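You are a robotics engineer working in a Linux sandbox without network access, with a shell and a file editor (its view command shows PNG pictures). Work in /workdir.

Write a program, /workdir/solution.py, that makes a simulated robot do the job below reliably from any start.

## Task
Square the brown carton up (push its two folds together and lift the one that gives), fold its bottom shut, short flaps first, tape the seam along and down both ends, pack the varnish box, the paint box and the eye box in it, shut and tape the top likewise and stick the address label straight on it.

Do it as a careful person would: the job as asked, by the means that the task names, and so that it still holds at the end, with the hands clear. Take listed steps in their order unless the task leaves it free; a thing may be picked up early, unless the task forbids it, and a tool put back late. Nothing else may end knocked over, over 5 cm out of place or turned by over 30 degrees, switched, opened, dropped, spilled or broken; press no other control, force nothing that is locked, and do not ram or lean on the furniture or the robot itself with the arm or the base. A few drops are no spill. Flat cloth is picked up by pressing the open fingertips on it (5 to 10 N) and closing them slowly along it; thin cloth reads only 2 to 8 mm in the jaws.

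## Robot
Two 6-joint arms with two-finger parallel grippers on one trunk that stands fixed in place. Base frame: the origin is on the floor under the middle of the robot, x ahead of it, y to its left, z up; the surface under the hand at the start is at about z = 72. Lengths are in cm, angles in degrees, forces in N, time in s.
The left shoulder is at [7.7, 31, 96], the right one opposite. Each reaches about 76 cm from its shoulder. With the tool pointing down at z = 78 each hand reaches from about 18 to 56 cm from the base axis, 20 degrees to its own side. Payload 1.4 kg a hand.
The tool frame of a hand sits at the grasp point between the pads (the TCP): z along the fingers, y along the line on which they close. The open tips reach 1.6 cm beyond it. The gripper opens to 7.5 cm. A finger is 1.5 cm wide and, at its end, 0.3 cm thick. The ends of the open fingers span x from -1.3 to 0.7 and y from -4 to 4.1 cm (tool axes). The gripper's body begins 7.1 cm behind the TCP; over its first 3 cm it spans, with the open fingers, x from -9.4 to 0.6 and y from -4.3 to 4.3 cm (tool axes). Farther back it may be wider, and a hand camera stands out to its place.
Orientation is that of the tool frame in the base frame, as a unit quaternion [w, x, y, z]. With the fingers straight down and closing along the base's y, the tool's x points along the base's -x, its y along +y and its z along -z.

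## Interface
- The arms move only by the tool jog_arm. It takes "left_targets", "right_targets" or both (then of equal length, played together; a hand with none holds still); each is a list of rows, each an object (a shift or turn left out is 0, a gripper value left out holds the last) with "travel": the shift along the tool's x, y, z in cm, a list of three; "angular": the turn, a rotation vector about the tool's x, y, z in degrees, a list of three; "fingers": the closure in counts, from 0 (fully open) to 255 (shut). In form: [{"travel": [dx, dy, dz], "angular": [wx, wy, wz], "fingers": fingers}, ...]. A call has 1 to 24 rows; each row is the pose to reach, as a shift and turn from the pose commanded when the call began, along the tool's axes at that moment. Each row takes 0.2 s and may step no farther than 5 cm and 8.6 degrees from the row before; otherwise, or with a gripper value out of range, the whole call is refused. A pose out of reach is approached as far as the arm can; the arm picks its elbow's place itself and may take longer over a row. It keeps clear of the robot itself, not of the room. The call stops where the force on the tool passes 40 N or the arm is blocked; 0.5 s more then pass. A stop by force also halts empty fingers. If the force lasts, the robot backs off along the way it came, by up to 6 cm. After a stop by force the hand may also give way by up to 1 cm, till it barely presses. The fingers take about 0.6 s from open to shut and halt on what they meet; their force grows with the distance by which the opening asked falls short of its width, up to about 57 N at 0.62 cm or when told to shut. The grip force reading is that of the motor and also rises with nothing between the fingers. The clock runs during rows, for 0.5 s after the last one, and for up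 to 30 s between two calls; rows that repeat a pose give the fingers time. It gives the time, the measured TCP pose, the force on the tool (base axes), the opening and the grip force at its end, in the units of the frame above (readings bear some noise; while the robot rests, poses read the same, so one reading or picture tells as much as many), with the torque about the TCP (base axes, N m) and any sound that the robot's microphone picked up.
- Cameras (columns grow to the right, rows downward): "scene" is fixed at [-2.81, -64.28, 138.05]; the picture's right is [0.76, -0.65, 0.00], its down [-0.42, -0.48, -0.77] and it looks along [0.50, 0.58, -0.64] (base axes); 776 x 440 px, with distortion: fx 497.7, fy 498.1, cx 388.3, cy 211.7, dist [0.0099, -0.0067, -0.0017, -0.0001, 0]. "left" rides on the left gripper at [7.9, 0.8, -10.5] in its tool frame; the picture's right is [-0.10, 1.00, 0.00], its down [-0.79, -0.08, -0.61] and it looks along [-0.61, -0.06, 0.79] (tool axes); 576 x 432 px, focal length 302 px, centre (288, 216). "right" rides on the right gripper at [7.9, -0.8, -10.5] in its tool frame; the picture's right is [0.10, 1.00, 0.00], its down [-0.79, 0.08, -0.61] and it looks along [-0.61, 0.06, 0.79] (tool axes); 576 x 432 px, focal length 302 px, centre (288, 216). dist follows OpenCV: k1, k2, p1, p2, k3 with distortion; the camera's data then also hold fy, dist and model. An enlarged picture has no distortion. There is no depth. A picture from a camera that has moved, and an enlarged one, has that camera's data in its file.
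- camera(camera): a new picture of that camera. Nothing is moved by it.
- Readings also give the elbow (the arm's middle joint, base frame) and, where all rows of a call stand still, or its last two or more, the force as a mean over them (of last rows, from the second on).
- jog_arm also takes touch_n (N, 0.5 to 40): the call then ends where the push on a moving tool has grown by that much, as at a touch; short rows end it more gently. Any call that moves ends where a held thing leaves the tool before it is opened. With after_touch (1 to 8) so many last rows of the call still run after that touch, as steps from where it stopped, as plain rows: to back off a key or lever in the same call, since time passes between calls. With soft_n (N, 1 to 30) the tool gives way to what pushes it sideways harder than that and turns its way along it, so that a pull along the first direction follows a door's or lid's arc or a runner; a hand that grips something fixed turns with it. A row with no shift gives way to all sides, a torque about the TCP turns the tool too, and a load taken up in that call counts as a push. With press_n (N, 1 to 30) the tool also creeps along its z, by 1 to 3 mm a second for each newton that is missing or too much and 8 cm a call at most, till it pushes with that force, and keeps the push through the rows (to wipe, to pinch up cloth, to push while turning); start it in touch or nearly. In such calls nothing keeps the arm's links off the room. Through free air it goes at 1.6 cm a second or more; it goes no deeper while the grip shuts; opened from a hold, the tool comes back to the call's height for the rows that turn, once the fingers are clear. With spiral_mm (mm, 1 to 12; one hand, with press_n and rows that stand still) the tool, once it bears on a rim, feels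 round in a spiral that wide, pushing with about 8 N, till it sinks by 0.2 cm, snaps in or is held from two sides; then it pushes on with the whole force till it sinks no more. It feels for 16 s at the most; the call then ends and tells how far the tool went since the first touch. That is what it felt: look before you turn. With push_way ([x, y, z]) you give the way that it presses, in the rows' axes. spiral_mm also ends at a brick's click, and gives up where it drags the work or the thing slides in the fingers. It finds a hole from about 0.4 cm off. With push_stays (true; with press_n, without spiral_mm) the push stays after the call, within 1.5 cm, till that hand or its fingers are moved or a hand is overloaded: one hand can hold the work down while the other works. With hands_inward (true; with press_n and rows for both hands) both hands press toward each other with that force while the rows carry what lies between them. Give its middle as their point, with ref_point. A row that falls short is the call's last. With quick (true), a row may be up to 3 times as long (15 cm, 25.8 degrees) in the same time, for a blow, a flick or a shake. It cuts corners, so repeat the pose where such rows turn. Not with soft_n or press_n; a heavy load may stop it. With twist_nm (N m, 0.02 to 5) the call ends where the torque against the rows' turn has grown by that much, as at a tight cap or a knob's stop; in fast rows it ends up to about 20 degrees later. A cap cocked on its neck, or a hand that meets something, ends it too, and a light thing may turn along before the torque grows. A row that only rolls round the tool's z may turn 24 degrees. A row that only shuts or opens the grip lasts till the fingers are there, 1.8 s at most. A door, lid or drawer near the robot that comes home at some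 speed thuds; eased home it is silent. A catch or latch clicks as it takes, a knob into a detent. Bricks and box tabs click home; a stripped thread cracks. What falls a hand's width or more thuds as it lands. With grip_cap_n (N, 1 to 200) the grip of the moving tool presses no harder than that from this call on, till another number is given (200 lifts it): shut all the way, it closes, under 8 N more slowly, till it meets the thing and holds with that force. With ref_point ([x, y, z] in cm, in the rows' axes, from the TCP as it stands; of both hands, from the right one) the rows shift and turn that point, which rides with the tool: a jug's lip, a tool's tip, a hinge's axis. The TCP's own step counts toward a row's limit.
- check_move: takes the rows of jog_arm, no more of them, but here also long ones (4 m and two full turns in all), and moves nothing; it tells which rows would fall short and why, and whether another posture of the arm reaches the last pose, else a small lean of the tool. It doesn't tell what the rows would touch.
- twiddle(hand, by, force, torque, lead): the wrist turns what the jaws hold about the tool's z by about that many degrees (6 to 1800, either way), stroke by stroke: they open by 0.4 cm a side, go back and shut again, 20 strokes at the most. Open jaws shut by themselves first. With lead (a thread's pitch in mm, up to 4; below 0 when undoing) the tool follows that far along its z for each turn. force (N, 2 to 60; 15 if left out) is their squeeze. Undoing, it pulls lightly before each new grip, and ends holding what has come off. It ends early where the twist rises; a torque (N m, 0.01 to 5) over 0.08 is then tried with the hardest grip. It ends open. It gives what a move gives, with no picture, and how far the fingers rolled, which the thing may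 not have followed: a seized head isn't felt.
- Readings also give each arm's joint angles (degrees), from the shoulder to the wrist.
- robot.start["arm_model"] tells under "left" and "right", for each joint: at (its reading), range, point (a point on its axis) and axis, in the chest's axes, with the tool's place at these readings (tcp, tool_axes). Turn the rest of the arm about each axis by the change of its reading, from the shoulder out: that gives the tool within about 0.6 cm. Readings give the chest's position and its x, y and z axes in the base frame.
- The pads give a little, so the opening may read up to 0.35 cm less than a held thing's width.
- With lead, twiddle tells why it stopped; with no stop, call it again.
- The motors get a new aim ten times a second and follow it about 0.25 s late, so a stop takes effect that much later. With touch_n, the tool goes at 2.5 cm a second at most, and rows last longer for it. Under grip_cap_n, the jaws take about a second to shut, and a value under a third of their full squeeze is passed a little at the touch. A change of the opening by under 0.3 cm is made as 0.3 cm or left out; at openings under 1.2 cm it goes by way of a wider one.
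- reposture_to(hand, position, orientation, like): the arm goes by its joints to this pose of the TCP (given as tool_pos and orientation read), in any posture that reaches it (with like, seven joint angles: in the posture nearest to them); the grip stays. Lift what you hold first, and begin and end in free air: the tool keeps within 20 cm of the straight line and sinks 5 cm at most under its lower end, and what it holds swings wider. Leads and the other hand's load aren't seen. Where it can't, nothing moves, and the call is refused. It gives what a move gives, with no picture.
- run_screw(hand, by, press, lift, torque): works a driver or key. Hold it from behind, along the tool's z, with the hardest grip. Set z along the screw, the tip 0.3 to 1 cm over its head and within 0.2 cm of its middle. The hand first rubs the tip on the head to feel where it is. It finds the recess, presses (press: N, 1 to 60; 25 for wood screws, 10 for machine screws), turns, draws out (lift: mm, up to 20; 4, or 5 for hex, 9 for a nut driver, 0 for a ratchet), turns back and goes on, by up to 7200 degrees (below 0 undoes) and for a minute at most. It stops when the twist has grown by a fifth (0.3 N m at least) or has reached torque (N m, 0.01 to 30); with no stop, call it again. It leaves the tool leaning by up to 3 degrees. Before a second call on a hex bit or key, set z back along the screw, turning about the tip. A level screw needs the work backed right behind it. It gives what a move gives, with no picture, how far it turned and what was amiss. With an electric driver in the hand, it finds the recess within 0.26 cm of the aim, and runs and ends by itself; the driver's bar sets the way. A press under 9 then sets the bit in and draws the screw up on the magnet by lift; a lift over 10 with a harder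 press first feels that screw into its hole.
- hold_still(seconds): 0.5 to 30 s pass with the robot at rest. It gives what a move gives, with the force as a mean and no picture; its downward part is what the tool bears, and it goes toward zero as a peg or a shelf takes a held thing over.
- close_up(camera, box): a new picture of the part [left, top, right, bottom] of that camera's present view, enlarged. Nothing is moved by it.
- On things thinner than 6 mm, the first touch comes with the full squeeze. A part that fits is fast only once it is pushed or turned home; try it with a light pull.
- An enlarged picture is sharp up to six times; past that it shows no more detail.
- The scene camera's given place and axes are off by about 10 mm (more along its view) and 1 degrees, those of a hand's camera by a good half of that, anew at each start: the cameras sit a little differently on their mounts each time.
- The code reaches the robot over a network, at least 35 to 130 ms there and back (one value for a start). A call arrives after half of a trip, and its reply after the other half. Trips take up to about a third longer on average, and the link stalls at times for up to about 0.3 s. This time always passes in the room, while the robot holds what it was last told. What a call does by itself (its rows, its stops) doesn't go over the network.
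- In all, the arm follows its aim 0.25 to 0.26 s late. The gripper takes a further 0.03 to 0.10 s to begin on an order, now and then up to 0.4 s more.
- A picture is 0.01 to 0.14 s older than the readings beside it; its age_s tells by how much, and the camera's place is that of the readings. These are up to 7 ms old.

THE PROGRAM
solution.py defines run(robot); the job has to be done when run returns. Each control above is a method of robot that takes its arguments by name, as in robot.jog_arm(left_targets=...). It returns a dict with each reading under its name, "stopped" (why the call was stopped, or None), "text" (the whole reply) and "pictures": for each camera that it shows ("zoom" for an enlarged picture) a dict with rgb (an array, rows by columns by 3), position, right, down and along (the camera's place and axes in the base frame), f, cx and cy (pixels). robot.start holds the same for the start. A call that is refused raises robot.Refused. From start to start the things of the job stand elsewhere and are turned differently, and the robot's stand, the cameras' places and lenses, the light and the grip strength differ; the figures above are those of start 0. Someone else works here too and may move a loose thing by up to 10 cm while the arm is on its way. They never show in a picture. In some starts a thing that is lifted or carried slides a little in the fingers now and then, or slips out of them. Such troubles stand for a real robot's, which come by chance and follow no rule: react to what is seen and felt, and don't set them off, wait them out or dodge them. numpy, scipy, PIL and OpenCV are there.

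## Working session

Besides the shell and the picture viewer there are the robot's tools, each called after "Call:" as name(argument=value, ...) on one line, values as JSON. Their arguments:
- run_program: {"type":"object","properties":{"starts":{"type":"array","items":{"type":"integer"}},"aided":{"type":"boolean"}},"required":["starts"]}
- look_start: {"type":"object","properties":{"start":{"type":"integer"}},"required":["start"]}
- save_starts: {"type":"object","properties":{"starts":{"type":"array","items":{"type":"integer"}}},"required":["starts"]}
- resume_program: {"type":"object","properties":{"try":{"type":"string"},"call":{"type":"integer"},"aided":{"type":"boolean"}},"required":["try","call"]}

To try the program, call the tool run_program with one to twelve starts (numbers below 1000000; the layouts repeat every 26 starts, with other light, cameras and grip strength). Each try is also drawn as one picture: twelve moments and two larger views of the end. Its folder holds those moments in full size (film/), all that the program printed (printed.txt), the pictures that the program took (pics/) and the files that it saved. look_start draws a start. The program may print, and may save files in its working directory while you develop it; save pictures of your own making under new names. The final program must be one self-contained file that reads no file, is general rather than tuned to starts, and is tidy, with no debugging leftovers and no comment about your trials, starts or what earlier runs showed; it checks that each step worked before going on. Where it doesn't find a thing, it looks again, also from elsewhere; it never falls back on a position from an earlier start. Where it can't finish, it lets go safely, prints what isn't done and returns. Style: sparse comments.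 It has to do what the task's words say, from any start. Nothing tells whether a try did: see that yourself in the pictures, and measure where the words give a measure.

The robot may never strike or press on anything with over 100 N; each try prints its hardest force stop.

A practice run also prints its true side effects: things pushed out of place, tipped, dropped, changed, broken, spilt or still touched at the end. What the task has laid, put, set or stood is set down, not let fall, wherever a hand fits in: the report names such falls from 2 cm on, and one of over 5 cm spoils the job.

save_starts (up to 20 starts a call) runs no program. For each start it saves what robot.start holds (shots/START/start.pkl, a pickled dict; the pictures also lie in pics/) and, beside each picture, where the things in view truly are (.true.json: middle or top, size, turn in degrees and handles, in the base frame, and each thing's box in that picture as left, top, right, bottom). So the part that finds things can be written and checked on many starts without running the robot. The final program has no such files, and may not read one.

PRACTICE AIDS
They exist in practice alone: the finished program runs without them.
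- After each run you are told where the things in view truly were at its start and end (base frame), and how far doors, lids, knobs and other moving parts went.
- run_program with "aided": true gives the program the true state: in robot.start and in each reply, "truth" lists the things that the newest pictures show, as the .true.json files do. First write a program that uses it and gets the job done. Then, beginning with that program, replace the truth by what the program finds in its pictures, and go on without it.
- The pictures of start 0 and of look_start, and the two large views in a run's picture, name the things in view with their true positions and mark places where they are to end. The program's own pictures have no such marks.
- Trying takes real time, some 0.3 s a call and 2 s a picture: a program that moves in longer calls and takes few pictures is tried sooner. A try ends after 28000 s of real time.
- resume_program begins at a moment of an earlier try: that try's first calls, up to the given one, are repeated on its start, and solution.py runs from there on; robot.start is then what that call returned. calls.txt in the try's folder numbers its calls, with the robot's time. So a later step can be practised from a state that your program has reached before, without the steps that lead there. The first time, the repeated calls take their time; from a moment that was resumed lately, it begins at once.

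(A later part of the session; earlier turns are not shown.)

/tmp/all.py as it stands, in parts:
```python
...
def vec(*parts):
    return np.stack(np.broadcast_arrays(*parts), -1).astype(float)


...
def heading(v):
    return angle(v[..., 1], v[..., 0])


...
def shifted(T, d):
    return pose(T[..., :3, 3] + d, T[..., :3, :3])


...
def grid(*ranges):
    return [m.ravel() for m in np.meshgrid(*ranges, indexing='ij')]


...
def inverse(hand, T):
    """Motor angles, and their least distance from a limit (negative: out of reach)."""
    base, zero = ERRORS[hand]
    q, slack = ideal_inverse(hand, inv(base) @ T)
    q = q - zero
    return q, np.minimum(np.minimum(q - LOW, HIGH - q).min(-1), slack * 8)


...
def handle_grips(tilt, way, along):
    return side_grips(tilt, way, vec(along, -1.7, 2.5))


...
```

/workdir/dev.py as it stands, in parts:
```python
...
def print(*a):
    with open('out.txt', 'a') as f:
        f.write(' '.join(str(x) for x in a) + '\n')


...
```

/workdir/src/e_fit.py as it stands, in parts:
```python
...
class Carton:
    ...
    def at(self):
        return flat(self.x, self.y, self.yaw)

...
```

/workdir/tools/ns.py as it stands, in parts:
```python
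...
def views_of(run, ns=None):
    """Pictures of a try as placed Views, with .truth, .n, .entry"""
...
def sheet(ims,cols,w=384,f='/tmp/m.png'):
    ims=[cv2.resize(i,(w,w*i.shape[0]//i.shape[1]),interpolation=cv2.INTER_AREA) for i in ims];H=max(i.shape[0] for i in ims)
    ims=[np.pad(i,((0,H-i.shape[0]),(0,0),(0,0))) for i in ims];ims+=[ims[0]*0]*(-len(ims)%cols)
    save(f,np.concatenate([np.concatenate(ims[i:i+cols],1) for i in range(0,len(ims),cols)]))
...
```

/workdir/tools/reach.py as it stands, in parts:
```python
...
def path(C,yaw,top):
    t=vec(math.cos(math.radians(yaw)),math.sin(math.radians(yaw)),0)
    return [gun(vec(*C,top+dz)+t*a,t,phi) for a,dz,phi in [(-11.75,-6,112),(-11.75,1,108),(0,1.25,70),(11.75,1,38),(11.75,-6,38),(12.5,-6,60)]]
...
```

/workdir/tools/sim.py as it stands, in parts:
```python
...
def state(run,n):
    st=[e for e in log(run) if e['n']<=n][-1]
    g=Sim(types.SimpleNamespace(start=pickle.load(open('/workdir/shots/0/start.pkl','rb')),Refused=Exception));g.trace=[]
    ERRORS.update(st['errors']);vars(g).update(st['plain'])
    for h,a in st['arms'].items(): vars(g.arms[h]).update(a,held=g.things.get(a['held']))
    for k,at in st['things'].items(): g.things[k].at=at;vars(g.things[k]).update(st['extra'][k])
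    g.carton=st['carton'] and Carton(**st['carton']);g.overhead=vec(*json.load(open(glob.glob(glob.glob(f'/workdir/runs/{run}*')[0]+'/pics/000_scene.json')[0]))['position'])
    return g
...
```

```bash
cd /workdir && sed -n '/== seal1/,/== turn/p' runs/088_start123/out.txt | grep -v SEEN | cut -c1-170 | head -50; echo ...; sed -n '/^7[67][0-9] > pick right tape/,$p' runs/088_start123/out.txt | grep -v SEEN | cut -c1-190 | head -24; head -3 runs/088_start123/out.txt | tail -1; echo; grep -B3 -A3 "TROUBLE 343" runs/088_start104/out.txt | cut -c1-420; echo; grep -B12 -A6 "TROUBLE 560" runs/088_start112/out.txt | cut -c1-190
```

```text
== seal1 call 126 t 240.8
131 > fold right right 110
152 > fold left left 110
177 > trap_short_flaps
  flank 61 [-9.63  3.45  6.89] [-0.   -0.64 -0.77] [4.21 0.38]
204 > fold right far 90
  tape place 46.0 -19.0 43.0
227 > carry (46.0 -19.0) yaw 43.0 skew -1.2 n33 f42 l85 r86
244 > pick right tape gun
248 seen tape gun True [200.39   0.69] err 0.9 -0.3 yaw 0.5
255 > release right [ 51. -56.]
260 > pick right tape gun
266 seen tape gun False [42.49  0.57] 
266 seen tape gun False [41.75  0.58] 
266 > search tape gun
273 seen tape gun True [170.31   0.52] err 0.1 0.1 yaw -1.1
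277 seen tape gun False [33.11  0.47] 
277 > search tape gun
285 seen tape gun True [171.02   0.51] err 0.1 0.1 yaw -1.2
289 seen tape gun False [33.77  0.5 ] 
289 > search tape gun
297 seen tape gun True [170.05   0.51] err 0.1 0.1 yaw -1.0
301 seen tape gun False [34.65  0.49] 
301 > search tape gun
309 seen tape gun True [168.39   0.51] err 0.0 0.1 yaw -1.1
313 seen tape gun False [34.11  0.49] 
313 > search tape gun
321 seen tape gun True [167.91   0.51] err 0.1 0.1 yaw -1.1
325 seen tape gun False [32.89  0.49] 
325 > search tape gun
333 seen tape gun True [171.19   0.51] err 0.2 0.2 yaw -1.0
TROUBLE 333 the tape gun cannot be picked up ['<module>', 'seal', 'tape', 'lay_tape', 'pick']
349 > carry (39.5 -14.0) yaw 3.0 skew -0.6 n34 f41 l82 r91
  tape place 46.0 -19.0 43.0
367 > carry (46.0 -19.0) yaw 43.0 skew -0.0 n34 f40 l87 r85
384 > pick right tape gun
387 seen tape gun True [164.3    0.65] err 0.4 -0.1 yaw 0.2
392 > release right [ 51. -58.]
397 > pick right tape gun
401 seen tape gun True [51.46  0.59] err 0.1 0.2 yaw 0.2
413 seen tape gun True [186.6    0.52] err 0.5 -2.4 yaw 12.0
  roll -12,-6:0.4/-1.0/0.1 -12,-6:-0.1/-1.0/-0.1 -12,-3:-0.1/-1.1/-0.1 -12,-1:-0.0/-1.1/-0.0 -12,2:-0.1/-0.8/0.1 -10,2:0.3/-0.8/0.4 9,2:-0.0/0.7/0.1 13,1:-0.1/0.2/-0.4 13
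461 > release right [ 51.4 -58. ]
473 > carry (39.5 -14.0) yaw 3.0 skew -0.4 n90 f90 l90 r90
497 bare []
== turn call 497 t 938.5
...
768 > pick right tape gun
772 seen tape gun True [54.93  0.58] err -0.1 0.0 yaw 0.6
STOP 777 stopped in row 1 (right hand): the held thing left the tool; the commanded pose is now the measured one ['tape', 'lay_tape', 'travel', 'travel']
TROUBLE 777 the tape gun has slipped out of the fingers ['lay_tape', 'travel', 'travel', 'follow', 'check_hold']
788 > search tape gun
792 seen tape gun True [257.41   0.45] err -0.2 -0.5 yaw 10.1
797 > carry (39.5 -14.0) yaw 3.0 skew 0.0 n43 f45 l93 r92
  tape place 46.0 -19.0 43.0
813 > carry (46.0 -19.0) yaw 43.0 skew 0.0 n40 f44 l86 r85
830 > pick right tape gun
  score 219 ['right'] ['f', 'pick'] -4 [5.4 5.4 5.4 5.4 5.4]
TROUBLE 830 the right hand cannot reach its work ['ready_gun', 'move_gun', 'shift', 'pick', 'choose']
846 > carry (39.5 -14.0) yaw 3.0 skew 0.0 n42 f44 l85 r99
  tape place 46.0 -19.0 43.0
862 > carry (46.0 -19.0) yaw 43.0 skew 0.0 n41 f44 l88 r86
879 > pick right tape gun
  score 219 ['right'] ['f', 'pick'] -4 [5.4 5.4 5.4 5.4 5.4]
TROUBLE 879 the right hand cannot reach its work ['ready_gun', 'move_gun', 'shift', 'pick', 'choose']
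895 > carry (39.5 -14.0) yaw 3.0 skew 0.0 n42 f44 l94 r94
  tape place 46.0 -19.0 43.0
913 > carry (46.0 -19.0) yaw 43.0 skew 0.0 n41 f43 l85 r87
930 > pick right tape gun
  score 219 ['right'] ['f', 'pick'] -4 [5.4 5.4 5.4 5.4 5.4]
TROUBLE 930 the right hand cannot reach its work ['ready_gun', 'move_gun', 'shift', 'pick', 'choose']
edge 29.0 39.5 flat(43,-17,9)e0.2 leaf(78,-21,-5)e1.9 labe(62,15,36)e0.2 tape(60,-53,-4)e0.4 varn(44,24,60)e0.2 pain(42,10,11)e0.2 eye (32,13,-10)e0.1

297 seen tape gun True [161.09   0.48] err 0.3 0.2 yaw 0.8
306 seen tape gun True [177.03   0.67] err 1.4 -2.2 yaw 6.8
306 SEEN (45.1 -19.4) yaw 43.2 skew -0.1 n37 f43 l84 r96 like 0.94/548 | TRUE (45.1 -19.3 z84.6) yaw 43.4 skew -0.2 up -1.00 Bb=42 Bf=34 Bl=86 Br=86
TROUBLE 343 the roller does not get over the end ['seal', 'tape', 'lay_tape', 'stroke', 'stroke']
  roll -12,-6:0.1/-0.9/-0.3 -12,-6:0.0/-0.9/-0.1 -12,-3:0.1/-1.0/-0.0 -12,-1:0.0/-1.0/0.1 -12,2:0.0/-0.8/0.1 -10,2:-0.3/1.1/0.1 -9,2:1.8/2.3/2.8 -7,2:1.1/4.3/3.4 -4,2:0.2/6.5/2.9 -2,2:-0.0/8.6/2.4 0,2:1.7/-2.3/3.8 3,2:1.8/-0.1/4.0 5,2:1.9/1.9/3.5 7,2:2.2/2.3/2.2 8,2:2.6/2.6/1.6 9,2:2.7/3.1/1.5 9,2:-0.8/1.3/-0.1 10,2:-3.1/-3.2/-0.1 13,1:-1.8/-1.3/-0.7 13,-1:-1.8/0.2/-3.0 14,1:1.0/0.3/-0.7 14,-1:-0.1/1.1/-2.8 15,1:0.7/
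351 > release right [ 47.7 -59.5]
362 SEEN (39.6 -4.5) yaw 26.1 skew -0.1 n90 f90 l90 r90 like 0.66/754 | TRUE (37.6 -2.1 z84.6) yaw 8.5 skew -2.6 up -1.00 Bb=90 Bf=90 Bl=90 Br=90

526 > release right [ 42.1 -16.7] 2.5
534 seen varnish box True [61.07  0.57] err -0.1 -0.1 yaw 0.2
  inside [2.59 0.22 0.37] (array([2.6, 0.1, 2.9]), -94.0, 0)
534 > pick left paint box
537 seen paint box True [56.8   0.62] err -0.0 -0.1 yaw -0.3
542 > release left [35.  6.]
546 > pick right paint box
  score 39 ['right'] ['f', 'pick'] 9 [5.4 3.  5.3 5.4 3.6 1.4 0.1 0.1]
550 seen paint box True [79.27  0.61] err -0.1 0.4 yaw -0.3
  score 39 ['right'] ['f', 'pick'] 8 [5.4 2.3 4.9 5.4 3.6 1.4 0.1 0.1]
560 seen paint box True [65.24  0.31] err -4.2 -0.0 yaw -1.3
  score 303 ['right'] ['f', 'pick'] -15 [5.4 0.8 5.4 5.4 3.6 1.4 0.1 0.1]
TROUBLE 560 the right hand cannot reach its work ['<module>', 'pack', 'pack_box', 'pick', 'choose']
571 SEEN (38.4 -16.2) yaw -2.6 skew 0.0 n2 f3 l-0 r2 like 0.81/1400 | TRUE (38.8 -15.8 z77.2) yaw -2.4 skew -0.6 up 1.00 Bb=90 Bl=90 Br=90
571 > pick left paint box
575 seen paint box True [55.72  0.56] err 0.0 -0.1 yaw -1.2
578 seen paint box True [61.74  0.57] err 0.1 0.0 yaw -0.1
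584 > release left [35.  6.]
588 > pick right paint box
```

```bash
cd /workdir && cat > /tmp/c1.py <<'E'
import sys;sys.path.insert(0,'/workdir/tools')
import ns
from sim import *
V=views_of('088_start123',(265,266,400,401,771,772,788,789,790,791,792))
for v in V: print(v.n,v.camera,[ (t['centre'],t['yaw'],t['tilt']) for t in v.truth if t['name']=='red tape gun'],v.entry['things']['tape gun'] is not None and (v.entry['things']['tape gun'][:2,3],heading(v.entry['things']['tape gun'][:3,0]).round()))
sheet([v.rgb for v in V if v.n in (265,266,400,771,792,789)],3,440)
g=state('088_start123',830);print(g.gun.at)
for al in (-9,-11,-13,-14.5):
    tilt,way=grid(np.arange(-50,31,10),(-1,1));G_=handle_grips(tilt,way,al)
    r=inverse('right',shifted((g.gun.at@G_)[:,None],vec(0,0,(0,7))))[1].min(1);print(al,[(int(t),int(w),int(x)) for t,w,x in zip(tilt,way,r) if x>0])
E
python3 /tmp/c1.py; grep -h "roll " runs/079*/out.txt runs/088*/out.txt | grep -o " -10,2:[^ ]*" | tr '\n' ' '; grep -n "def track" -B22 -A8 src/e_fit.py
```

```text
265 right [([52.4, -56.8, 74.9], 18.0, 0)] (array([ 51., -56.]), np.float64(24.0))
266 scene [([52.4, -56.8, 74.9], 18.0, 0)] (array([ 51., -56.]), np.float64(24.0))
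400 right [([51.6, -58.4, 74.9], 24.0, 0)] (array([ 51., -58.]), np.float64(24.0))
401 scene [([51.6, -58.4, 74.9], 24.0, 0)] (array([ 51., -58.]), np.float64(24.0))
771 right [([52.0, -58.5, 74.9], 23.0, 0)] (array([ 51.37, -57.97]), np.float64(25.0))
772 scene [([52.0, -58.5, 74.9], 23.0, 0)] (array([ 51.37, -57.97]), np.float64(25.0))
788 scene [] False
789 scene [] False
792 left [] False
[[  0.81  -0.58   0.    51.89]
 [  0.58   0.81   0.   -60.42]
 [  0.     0.     1.    72.  ]
 [  0.     0.     0.     1.  ]]
-9 []
-11 []
-13 []
-14.5 []
 -10,2:0.3/-0.8/0.4  -10,2:0.3/-0.9/0.4  -10,2:0.2/-0.9/0.4  -10,2:0.2/-0.9/0.5  -10,2:0.4/-0.9/0.5  -10,2:0.3/-0.9/0.4  -10,2:0.3/-0.8/0.5  -10,2:0.1/-0.8/0.4  -10,2:0.1/-0.9/0.3  -10,2:0.3/-1.1/0.6  -10,2:0.2/-1.2/0.5  -10,2:0.4/-1.0/0.4  -10,2:0.2/-1.1/0.5  -10,2:0.3/-0.8/0.3  -10,2:0.5/-1.1/0.4  -10,2:0.3/-1.0/0.4  -10,2:0.4/-1.0/0.5  -10,2:0.2/-1.1/0.5  -10,2:0.2/-0.8/0.3  -10,2:0.3/-0.9/0.5  -10,2:0.0/-0.9/0.1  -10,2:0.1/-0.8/0.3  -10,2:0.1/-0.9/0.3  -10,2:0.1/-1.0/0.3  -10,2:0.3/-1.0/0.4  -10,2:-0.3/1.1/0.1  -10,2:0.1/-0.8/0.4  -10,2:0.0/-0.8/0.2  -10,2:0.3/-1.1/0.5  -10,2:0.2/-0.8/0.4  -10,2:0.2/-0.9/0.4  -10,2:0.2/-1.1/0.5  -10,2:0.3/-1.1/0.5  -10,2:0.4/-1.1/0.5  -10,2:0.3/-0.8/0.6  -10,2:0.3/-1.2/0.5  -10,2:0.3/-1.0/0.5  -10,2:0.3/-1.2/0.5  -10,2:0.1/-0.8/0.2  -10,2:0.3/-1.0/0.5  -10,2:0.4/-1.0/0.4  -10,2:0.4/-1.0/0.6  -10,2:0.3/-0.8/0.4  -10,2:0.3/-1.1/0.4  -10,2:0.3/-1.2/0.4 191-        return found
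192-
193-    def find(self, views, others=(), lift=0.0, spot=None):
194-        """Look for it all over the table. True if it was found."""
195-        part, (x, y, height), radius = self.sign
196-        frames = lambda P: flat(P[:, 0], P[:, 1], P[:, 2], TABLE + P[:, 3]) @ pose(vec(-x, -y, 0))
197-        least = 0.2
198-        for spot in locate(views, self.colours[part], height, radius, others) if spot is None else [spot]:
199-            shown = showing(views, spot, 7)
200-            if shown and self.match(shown, frames, (*spot[:2], self.yaws[0], 0), (radius / 2, radius / 2, self.yaws[1] / 2, lift), least):
201-                least = self.quality[1]
202-        return least > 0.2
203-
204-    def find_any_way_up(self, views, others, lift):
205-        """Like find, but a box that has fallen may also lie on its edge."""
206-        if self.name not in BOXES or self.taken_from is None:
207-            return self.find(views, others, lift)
208-        found = [b for b in (make_box(self.name), make_box(self.name, True)) if b.find(views, others)]
209-        if found:
210-            vars(self).update(vars(max(found, key=lambda b: np.prod(b.quality))), taken_from=self.taken_from)
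211-        return bool(found)
212-
213:    def track(self, views):
214-        """Look for it near where it was."""
215-        last = self.at
216-        return self.match(views, lambda P: last @ flat(*P.T, 0), (0, 0, 0), (1.5, 1.5, 8), 0.25)
217-
218-
219-BOXES = {'varnish box': ('purple', 10.5, 4.3, 4.3), 'paint box': ('salmon rust', 9, 5, 3.2), 'eye box': ('teal', 6.2, 4, 2.8)}
220-
221-
```

View /tmp/m.png

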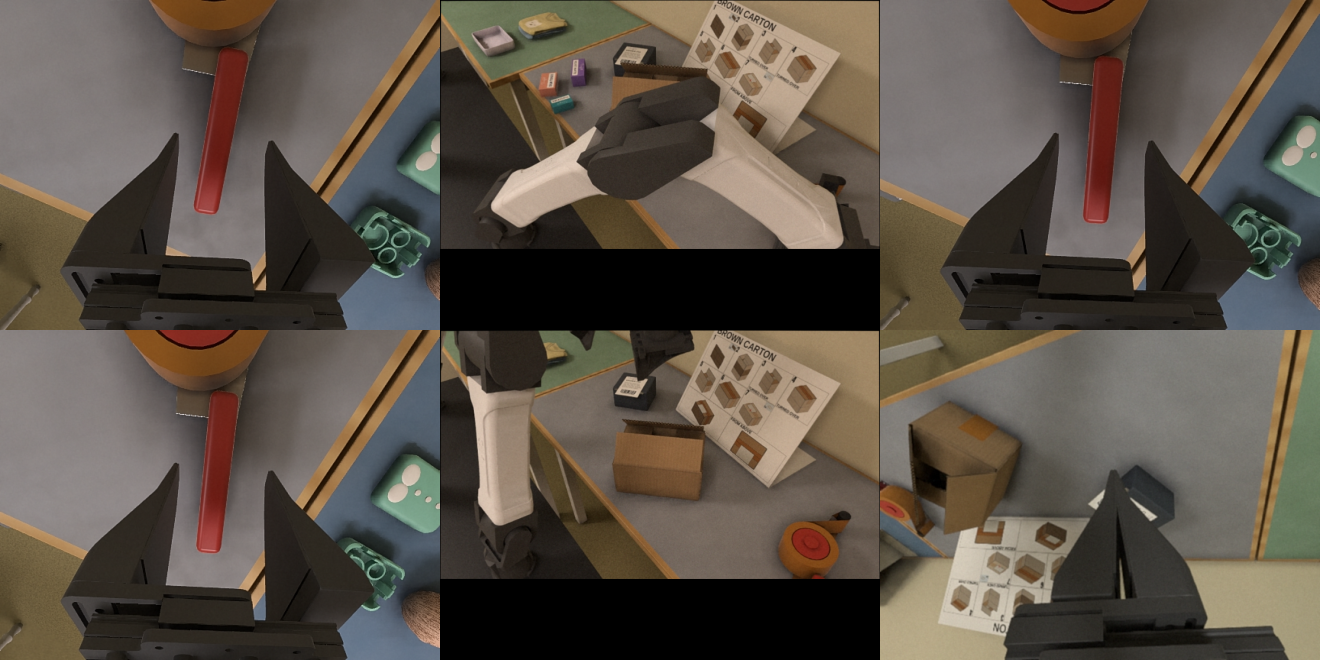

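```bash
cd /workdir && sed -n 150,191p src/e_fit.py; cat src/k_label.py
```

```text
    around, across = np.arange(0, 360, 7.5), np.tile((0.6, 5.3), 24)
    ring = 3.4 + 5.45 * cos(around), 0.8 + 5.45 * sin(around)
    return np.array([vec(np.repeat((2.6, 14.1), 24), np.repeat((-4.6, -6.25), 24), across), vec(*ring, across), vec(*ring, 5.3)])


def bound(low, high):
    return pose((vec(*low) + high) / 2), vec(*high) - low


class Thing:
    """A rigid thing, in a frame on the table under it: coloured parts to know it by, and bounds to keep off."""

    def __init__(self, name, low, high, parts=(), sign=None, yaws=None, bounds=None, **handling):
        self.name, self.low, self.high, self.sign, self.yaws = name, vec(*low), vec(*high), sign, yaws
        vars(self).update(handling)
        self.bounds = bounds or [bound(low, high)]
        self.faces, self.colours = [p[0] for p in parts], [p[1:] for p in parts]
        self.area = sum(max(cv2.contourArea(cv2.convexHull(face[:, :2].astype(np.float32))) for face in faces) for faces in self.faces)
        self.at = self.taken_from = self.home = self.inside = None

    def model(self, frames):
        return lambda P: [(placed(frames(P), faces), 1 + np.arange(len(faces)) / 99) for faces in self.faces]

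    def blocks(self):
        return [block(self.at @ T, size) for T, size in self.bounds]

    @property
    def outline(self):
        return apply(self.at, corners(self.low, self.high))

    def gaps(self, frames, blocks):
        """How far it would stand from the blocks in each of these frames."""
        outline = vec(*grid(*(np.linspace(a, b, math.ceil((b - a) / 2.5) + 1) for a, b in zip(self.low[:2], self.high[:2])), [self.high[2] / 2]))
        return distance(apply(frames[:, None], outline), 0, blocks)

    def match(self, views, frames, guess, spread, least, **options):
        P, area, like = fit(views, self.model(frames), self.colours, guess, spread, **options)
        self.quality = area, like
        found = area > 0.4 * self.area and like > least
        if found:
            self.at = frames(P[None])[0]
        return found


# --------------------------------------------------------------- labelling

LENGTH, WIDTH = 11.4, 7.6
LAYING_DIP = 25
LAYING = np.array([(0, 0, 10), (2.2, 0, 7), (2.2, 0, 5.8), (0.9, 0, 3.8), (0.2, 0, 2), (0, 0, 0.7)])  # lets the free end stay where it lands
LEAVING = np.array([(0, 0, 1.1), (-3.5, 0, 1.3), (-5, 0, 5)])


def pinch(dip, roll):
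    """A grip on the label's end in the label's frame, with one finger above the other, dipping by an angle."""
    return tip_at(vec(1.9 - LENGTH / 2, 0, 0), rot(Y, dip - 90) @ DOWN @ rot(Z, roll))


def label_faces(frames, sag):
    """The label's thirds, the second and the last of which hang down more and more."""
    T, faces = frames @ pose(-LENGTH / 2 * X), []
    for bend in (1, 0.5, 0):
        faces.append(apply(T[:, None], cuboid((0, -WIDTH / 2, 0), (LENGTH / 3, WIDTH / 2, 0))[5]))
        T = T @ pose(LENGTH / 3 * X, rot(Y, bend * sag))
    return [(np.stack(faces, 1), 1 + np.arange(3) / 99)]


def label_place(carton, roll):
    """The cost and the label's frame for the half of the top where it is laid more easily with this roll."""
    places = carton.rim @ flat(vec(-3, 3), 0, -90, 0.05)
    cost = strain('left', places[:, None] @ shifted(pinch(LAYING_DIP, roll), np.concatenate([LAYING, LEAVING])))[1] + (0, 0.5)
    return cost.min(), places[cost.argmin()]


class Labeller(Packer):
    pinched = None  # the roll of the left hand while it holds the label
    label_at = None

    def see_label(self, frame, sag, spread):
        """The label's frame near this one, or None, and the views from above that it is sought in."""
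        self.travel('right', self.gaze('right', frame[:3, 3], self.obstacles() + self.other('right'), 65, 28, heading(frame[:3, 0])), self.obstacles(), 7.5)
        self.left.load = []
        frames, views = lambda P: frame @ flat(P[:, 0], P[:, 1], P[:, 2], 0), [self.picture(c) for c in ('right', 'scene')]
        P, area, like = fit(views, lambda P: label_faces(frames(P), P[:, 3]), [('white', 'grey dark')], (0, 0, 0, sag), spread)
        print('  label', P, area, like)
        return frames(P[None])[0] if area > 40 and like > 0.3 else None, views

    def plan_peeling(self, carton):
        """With the carton standing so: a score, the left hand's poses in the feeder's frame, and its roll."""
        dip, roll = grid(np.arange(0, 46, 5), (90, 270))
        grips = pose(vec(-2.6, 0, 7.6)) @ pinch(dip, roll)
        paths = np.stack([grips @ pose(-5 * Z), grips, shifted(grips, vec(-2, 0, 2)), shifted(grips, vec(-4, 0, 9))], 1)
        cost = (dip / 12) ** 2 + [3 * label_place(carton, r)[0] for r in roll]
        i, score = best_path(dict(left=self.feeder.at @ paths), cost, 3, [], self.clutter() + carton.blocks(), margin=1.5)
        return score, paths[i], roll[i]

    def peel_label(self):
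        """Pinch the label's free end and draw it off the feeder. The carton is set aside first where that helps."""
        out, y, yaw = grid(np.arange(5.0), np.arange(-24.0, -17), (10.0, 15, 20))
        aside = self.station(self.fold_place['x'] + out, y, yaw, (out / 2) ** 2 + ((y + 21) / 3) ** 2 + ((yaw - 15) / 5) ** 2, 16, {})
        for _ in range(4):
            if self.plan_peeling(replace(self.carton, **aside))[0] + 4 < self.plan_peeling(self.carton)[0]:
                self.move_to(aside)
            _, path, roll = self.plan_peeling(self.carton)
            self.left.point = TIP
            self.go('left', self.feeder.at @ path[0], 3)
            if self.still_there('left', self.feeder):
                break
        before, on, pulled, lifted = self.feeder.at @ path
        self.line({'left': before})
        self.line({'left': on}, step=1, rest=1)
        self.grip('left', 0, 6, grip_cap_n=15)
        self.pinched = roll
        self.line({'left': pulled}, step=0.7)
        self.line({'left': lifted}, step=1)

    def wiper(self, goal, spots, avoid):
        """The right hand's pose as a function of its fingertips' place over the label."""
        Rs = leanings(np.arange(8, 41, 8), 20, 30)
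        paths = np.stack([goal @ tip_at(vec(*p), Rs, END) for p in spots], 1)
        cost = (Rs[:, 0, 0] * 3) ** 2 + 4 * norm(Rs[:, :, 2] - unit(vec(-0.4, 0, -1)))
        R = Rs[self.choose('right', paths, cost, 0, self.clutter() + avoid, self.carton.blocks(), 1.5)]
        self.right.point = END
        return lambda *p: goal @ tip_at(vec(*p), R, END)

    def lay_label(self):
        """Lay the label on the carton from its free end on, and press that down before the left hand lets go. Gives its frame."""
        arm, roll = self.left, self.pinched
        goal = label_place(self.carton, roll)[1]
        arm.load = carried([(vec(0, y, 0), vec(4, y, -3), 2) for y in (-2, 2)], pinch(0, roll))
        self.go('left', goal @ shifted(pinch(LAYING_DIP, roll), LAYING[0]), pace=0.6)
        seen, views = self.see_label(arm.at @ inv(pinch(0, roll)), 14, (0.6, 0.6, 4, 6))
        if seen is None:
            self.pinched = None
            raise Halt('the label is not in the fingers')
        self.glance(views)
        down = pinch(LAYING_DIP, roll) @ inv(pinch(0, roll)) @ inv(seen) @ arm.at
        over = lambda *d: {'left': goal @ shifted(down, vec(*d))}
        wiper = self.wiper(goal, ((4.5, 0, 5), (4.5, 0, 0), (0, 0, 0)), swept('left', [goal @ down], 1.5))
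        for d in LAYING:
            self.line(over(*d), step=0.7)
        self.pinched = None
        self.travel('right', wiper(4.5, 0, 5), self.obstacles(), 0)
        for x in (4.5, 2.2, 0):
            self.line({'right': wiper(x, 0, 1.5)}, step=1)
            self.line({'right': wiper(x, 0, 0)}, {'right': -6 * Z}, step=1, rest=2)
        self.line(over(*LEAVING[0]), gaps={'left': 1.4}, rest=3)
        self.line(over(*LEAVING[1]), step=0.6)
        self.line({**over(*LEAVING[2]), 'right': wiper(1, 0, 5)}, step=1)
        return goal

    def rub(self, label):
        """Rub the label down all over, while the left hand keeps the carton from sliding."""
        spot = self.carton.rim @ flat(-1.2 * apply(inv(self.carton.rim), label[:3, 3])[0], 8.5, -90, 0)
        Rs = rot(Y, np.repeat((30, 45), 2) - 90) @ DOWN @ rot(Z, (90, 270) * 2)
        paths = np.stack([spot @ tip_at(z * Z, Rs) for z in (5, 0.2)], 1)
        above, on = paths[self.choose('left', paths, joint_steps(self.left.q, inverse('left', paths[:, 0])[0]) / 9, 0, self.clutter())]
        path = vec((4.6, -4.6, -4.6, 4.6, 4.6, -4.6), np.repeat((2.4, 0, -2.4), 2), 0)
        wiper = self.wiper(label, [path[0] + 5 * Z, *path], swept('left', [on]))
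        self.bring(dict(left=above, right=wiper(*path[0] + 5 * Z)), dict(left=0, right=0))
        self.line(dict(left=on, right=wiper(*path[0])), dict(left=-9 * Z, right=-6 * Z), step=1, rest=1)
        for a, b in zip(path, path[1:]):
            push = {'right': 2 * label[:3, :3] @ unit(b - a) - 6 * Z}
            self.line({'right': wiper(*a)}, push)
            self.line({'right': wiper(*b)}, push, step=1, rest=1)
            print('   rub', b, apply(inv(label), self.right.tip))
        self.line(dict(left=on, right=wiper(*path[-1])))
        self.line(dict(left=above, right=wiper(*path[-1] + 5 * Z)), step=1.5)

    def label(self):
        if self.label_at is None:
            if self.pinched is None:
                self.peel_label()
            self.label_at = self.lay_label()
        seen = self.see_label(self.label_at, 0, (1, 1, 4, 0))[0]
        if seen is None:
            raise Halt('the label is not to be seen on the carton')
        self.rub(seen)
        if abs(wrap(heading(seen[:3, 0]) - self.carton.yaw - 90, 180)) > 6:
            print('The label is not quite straight.')
```

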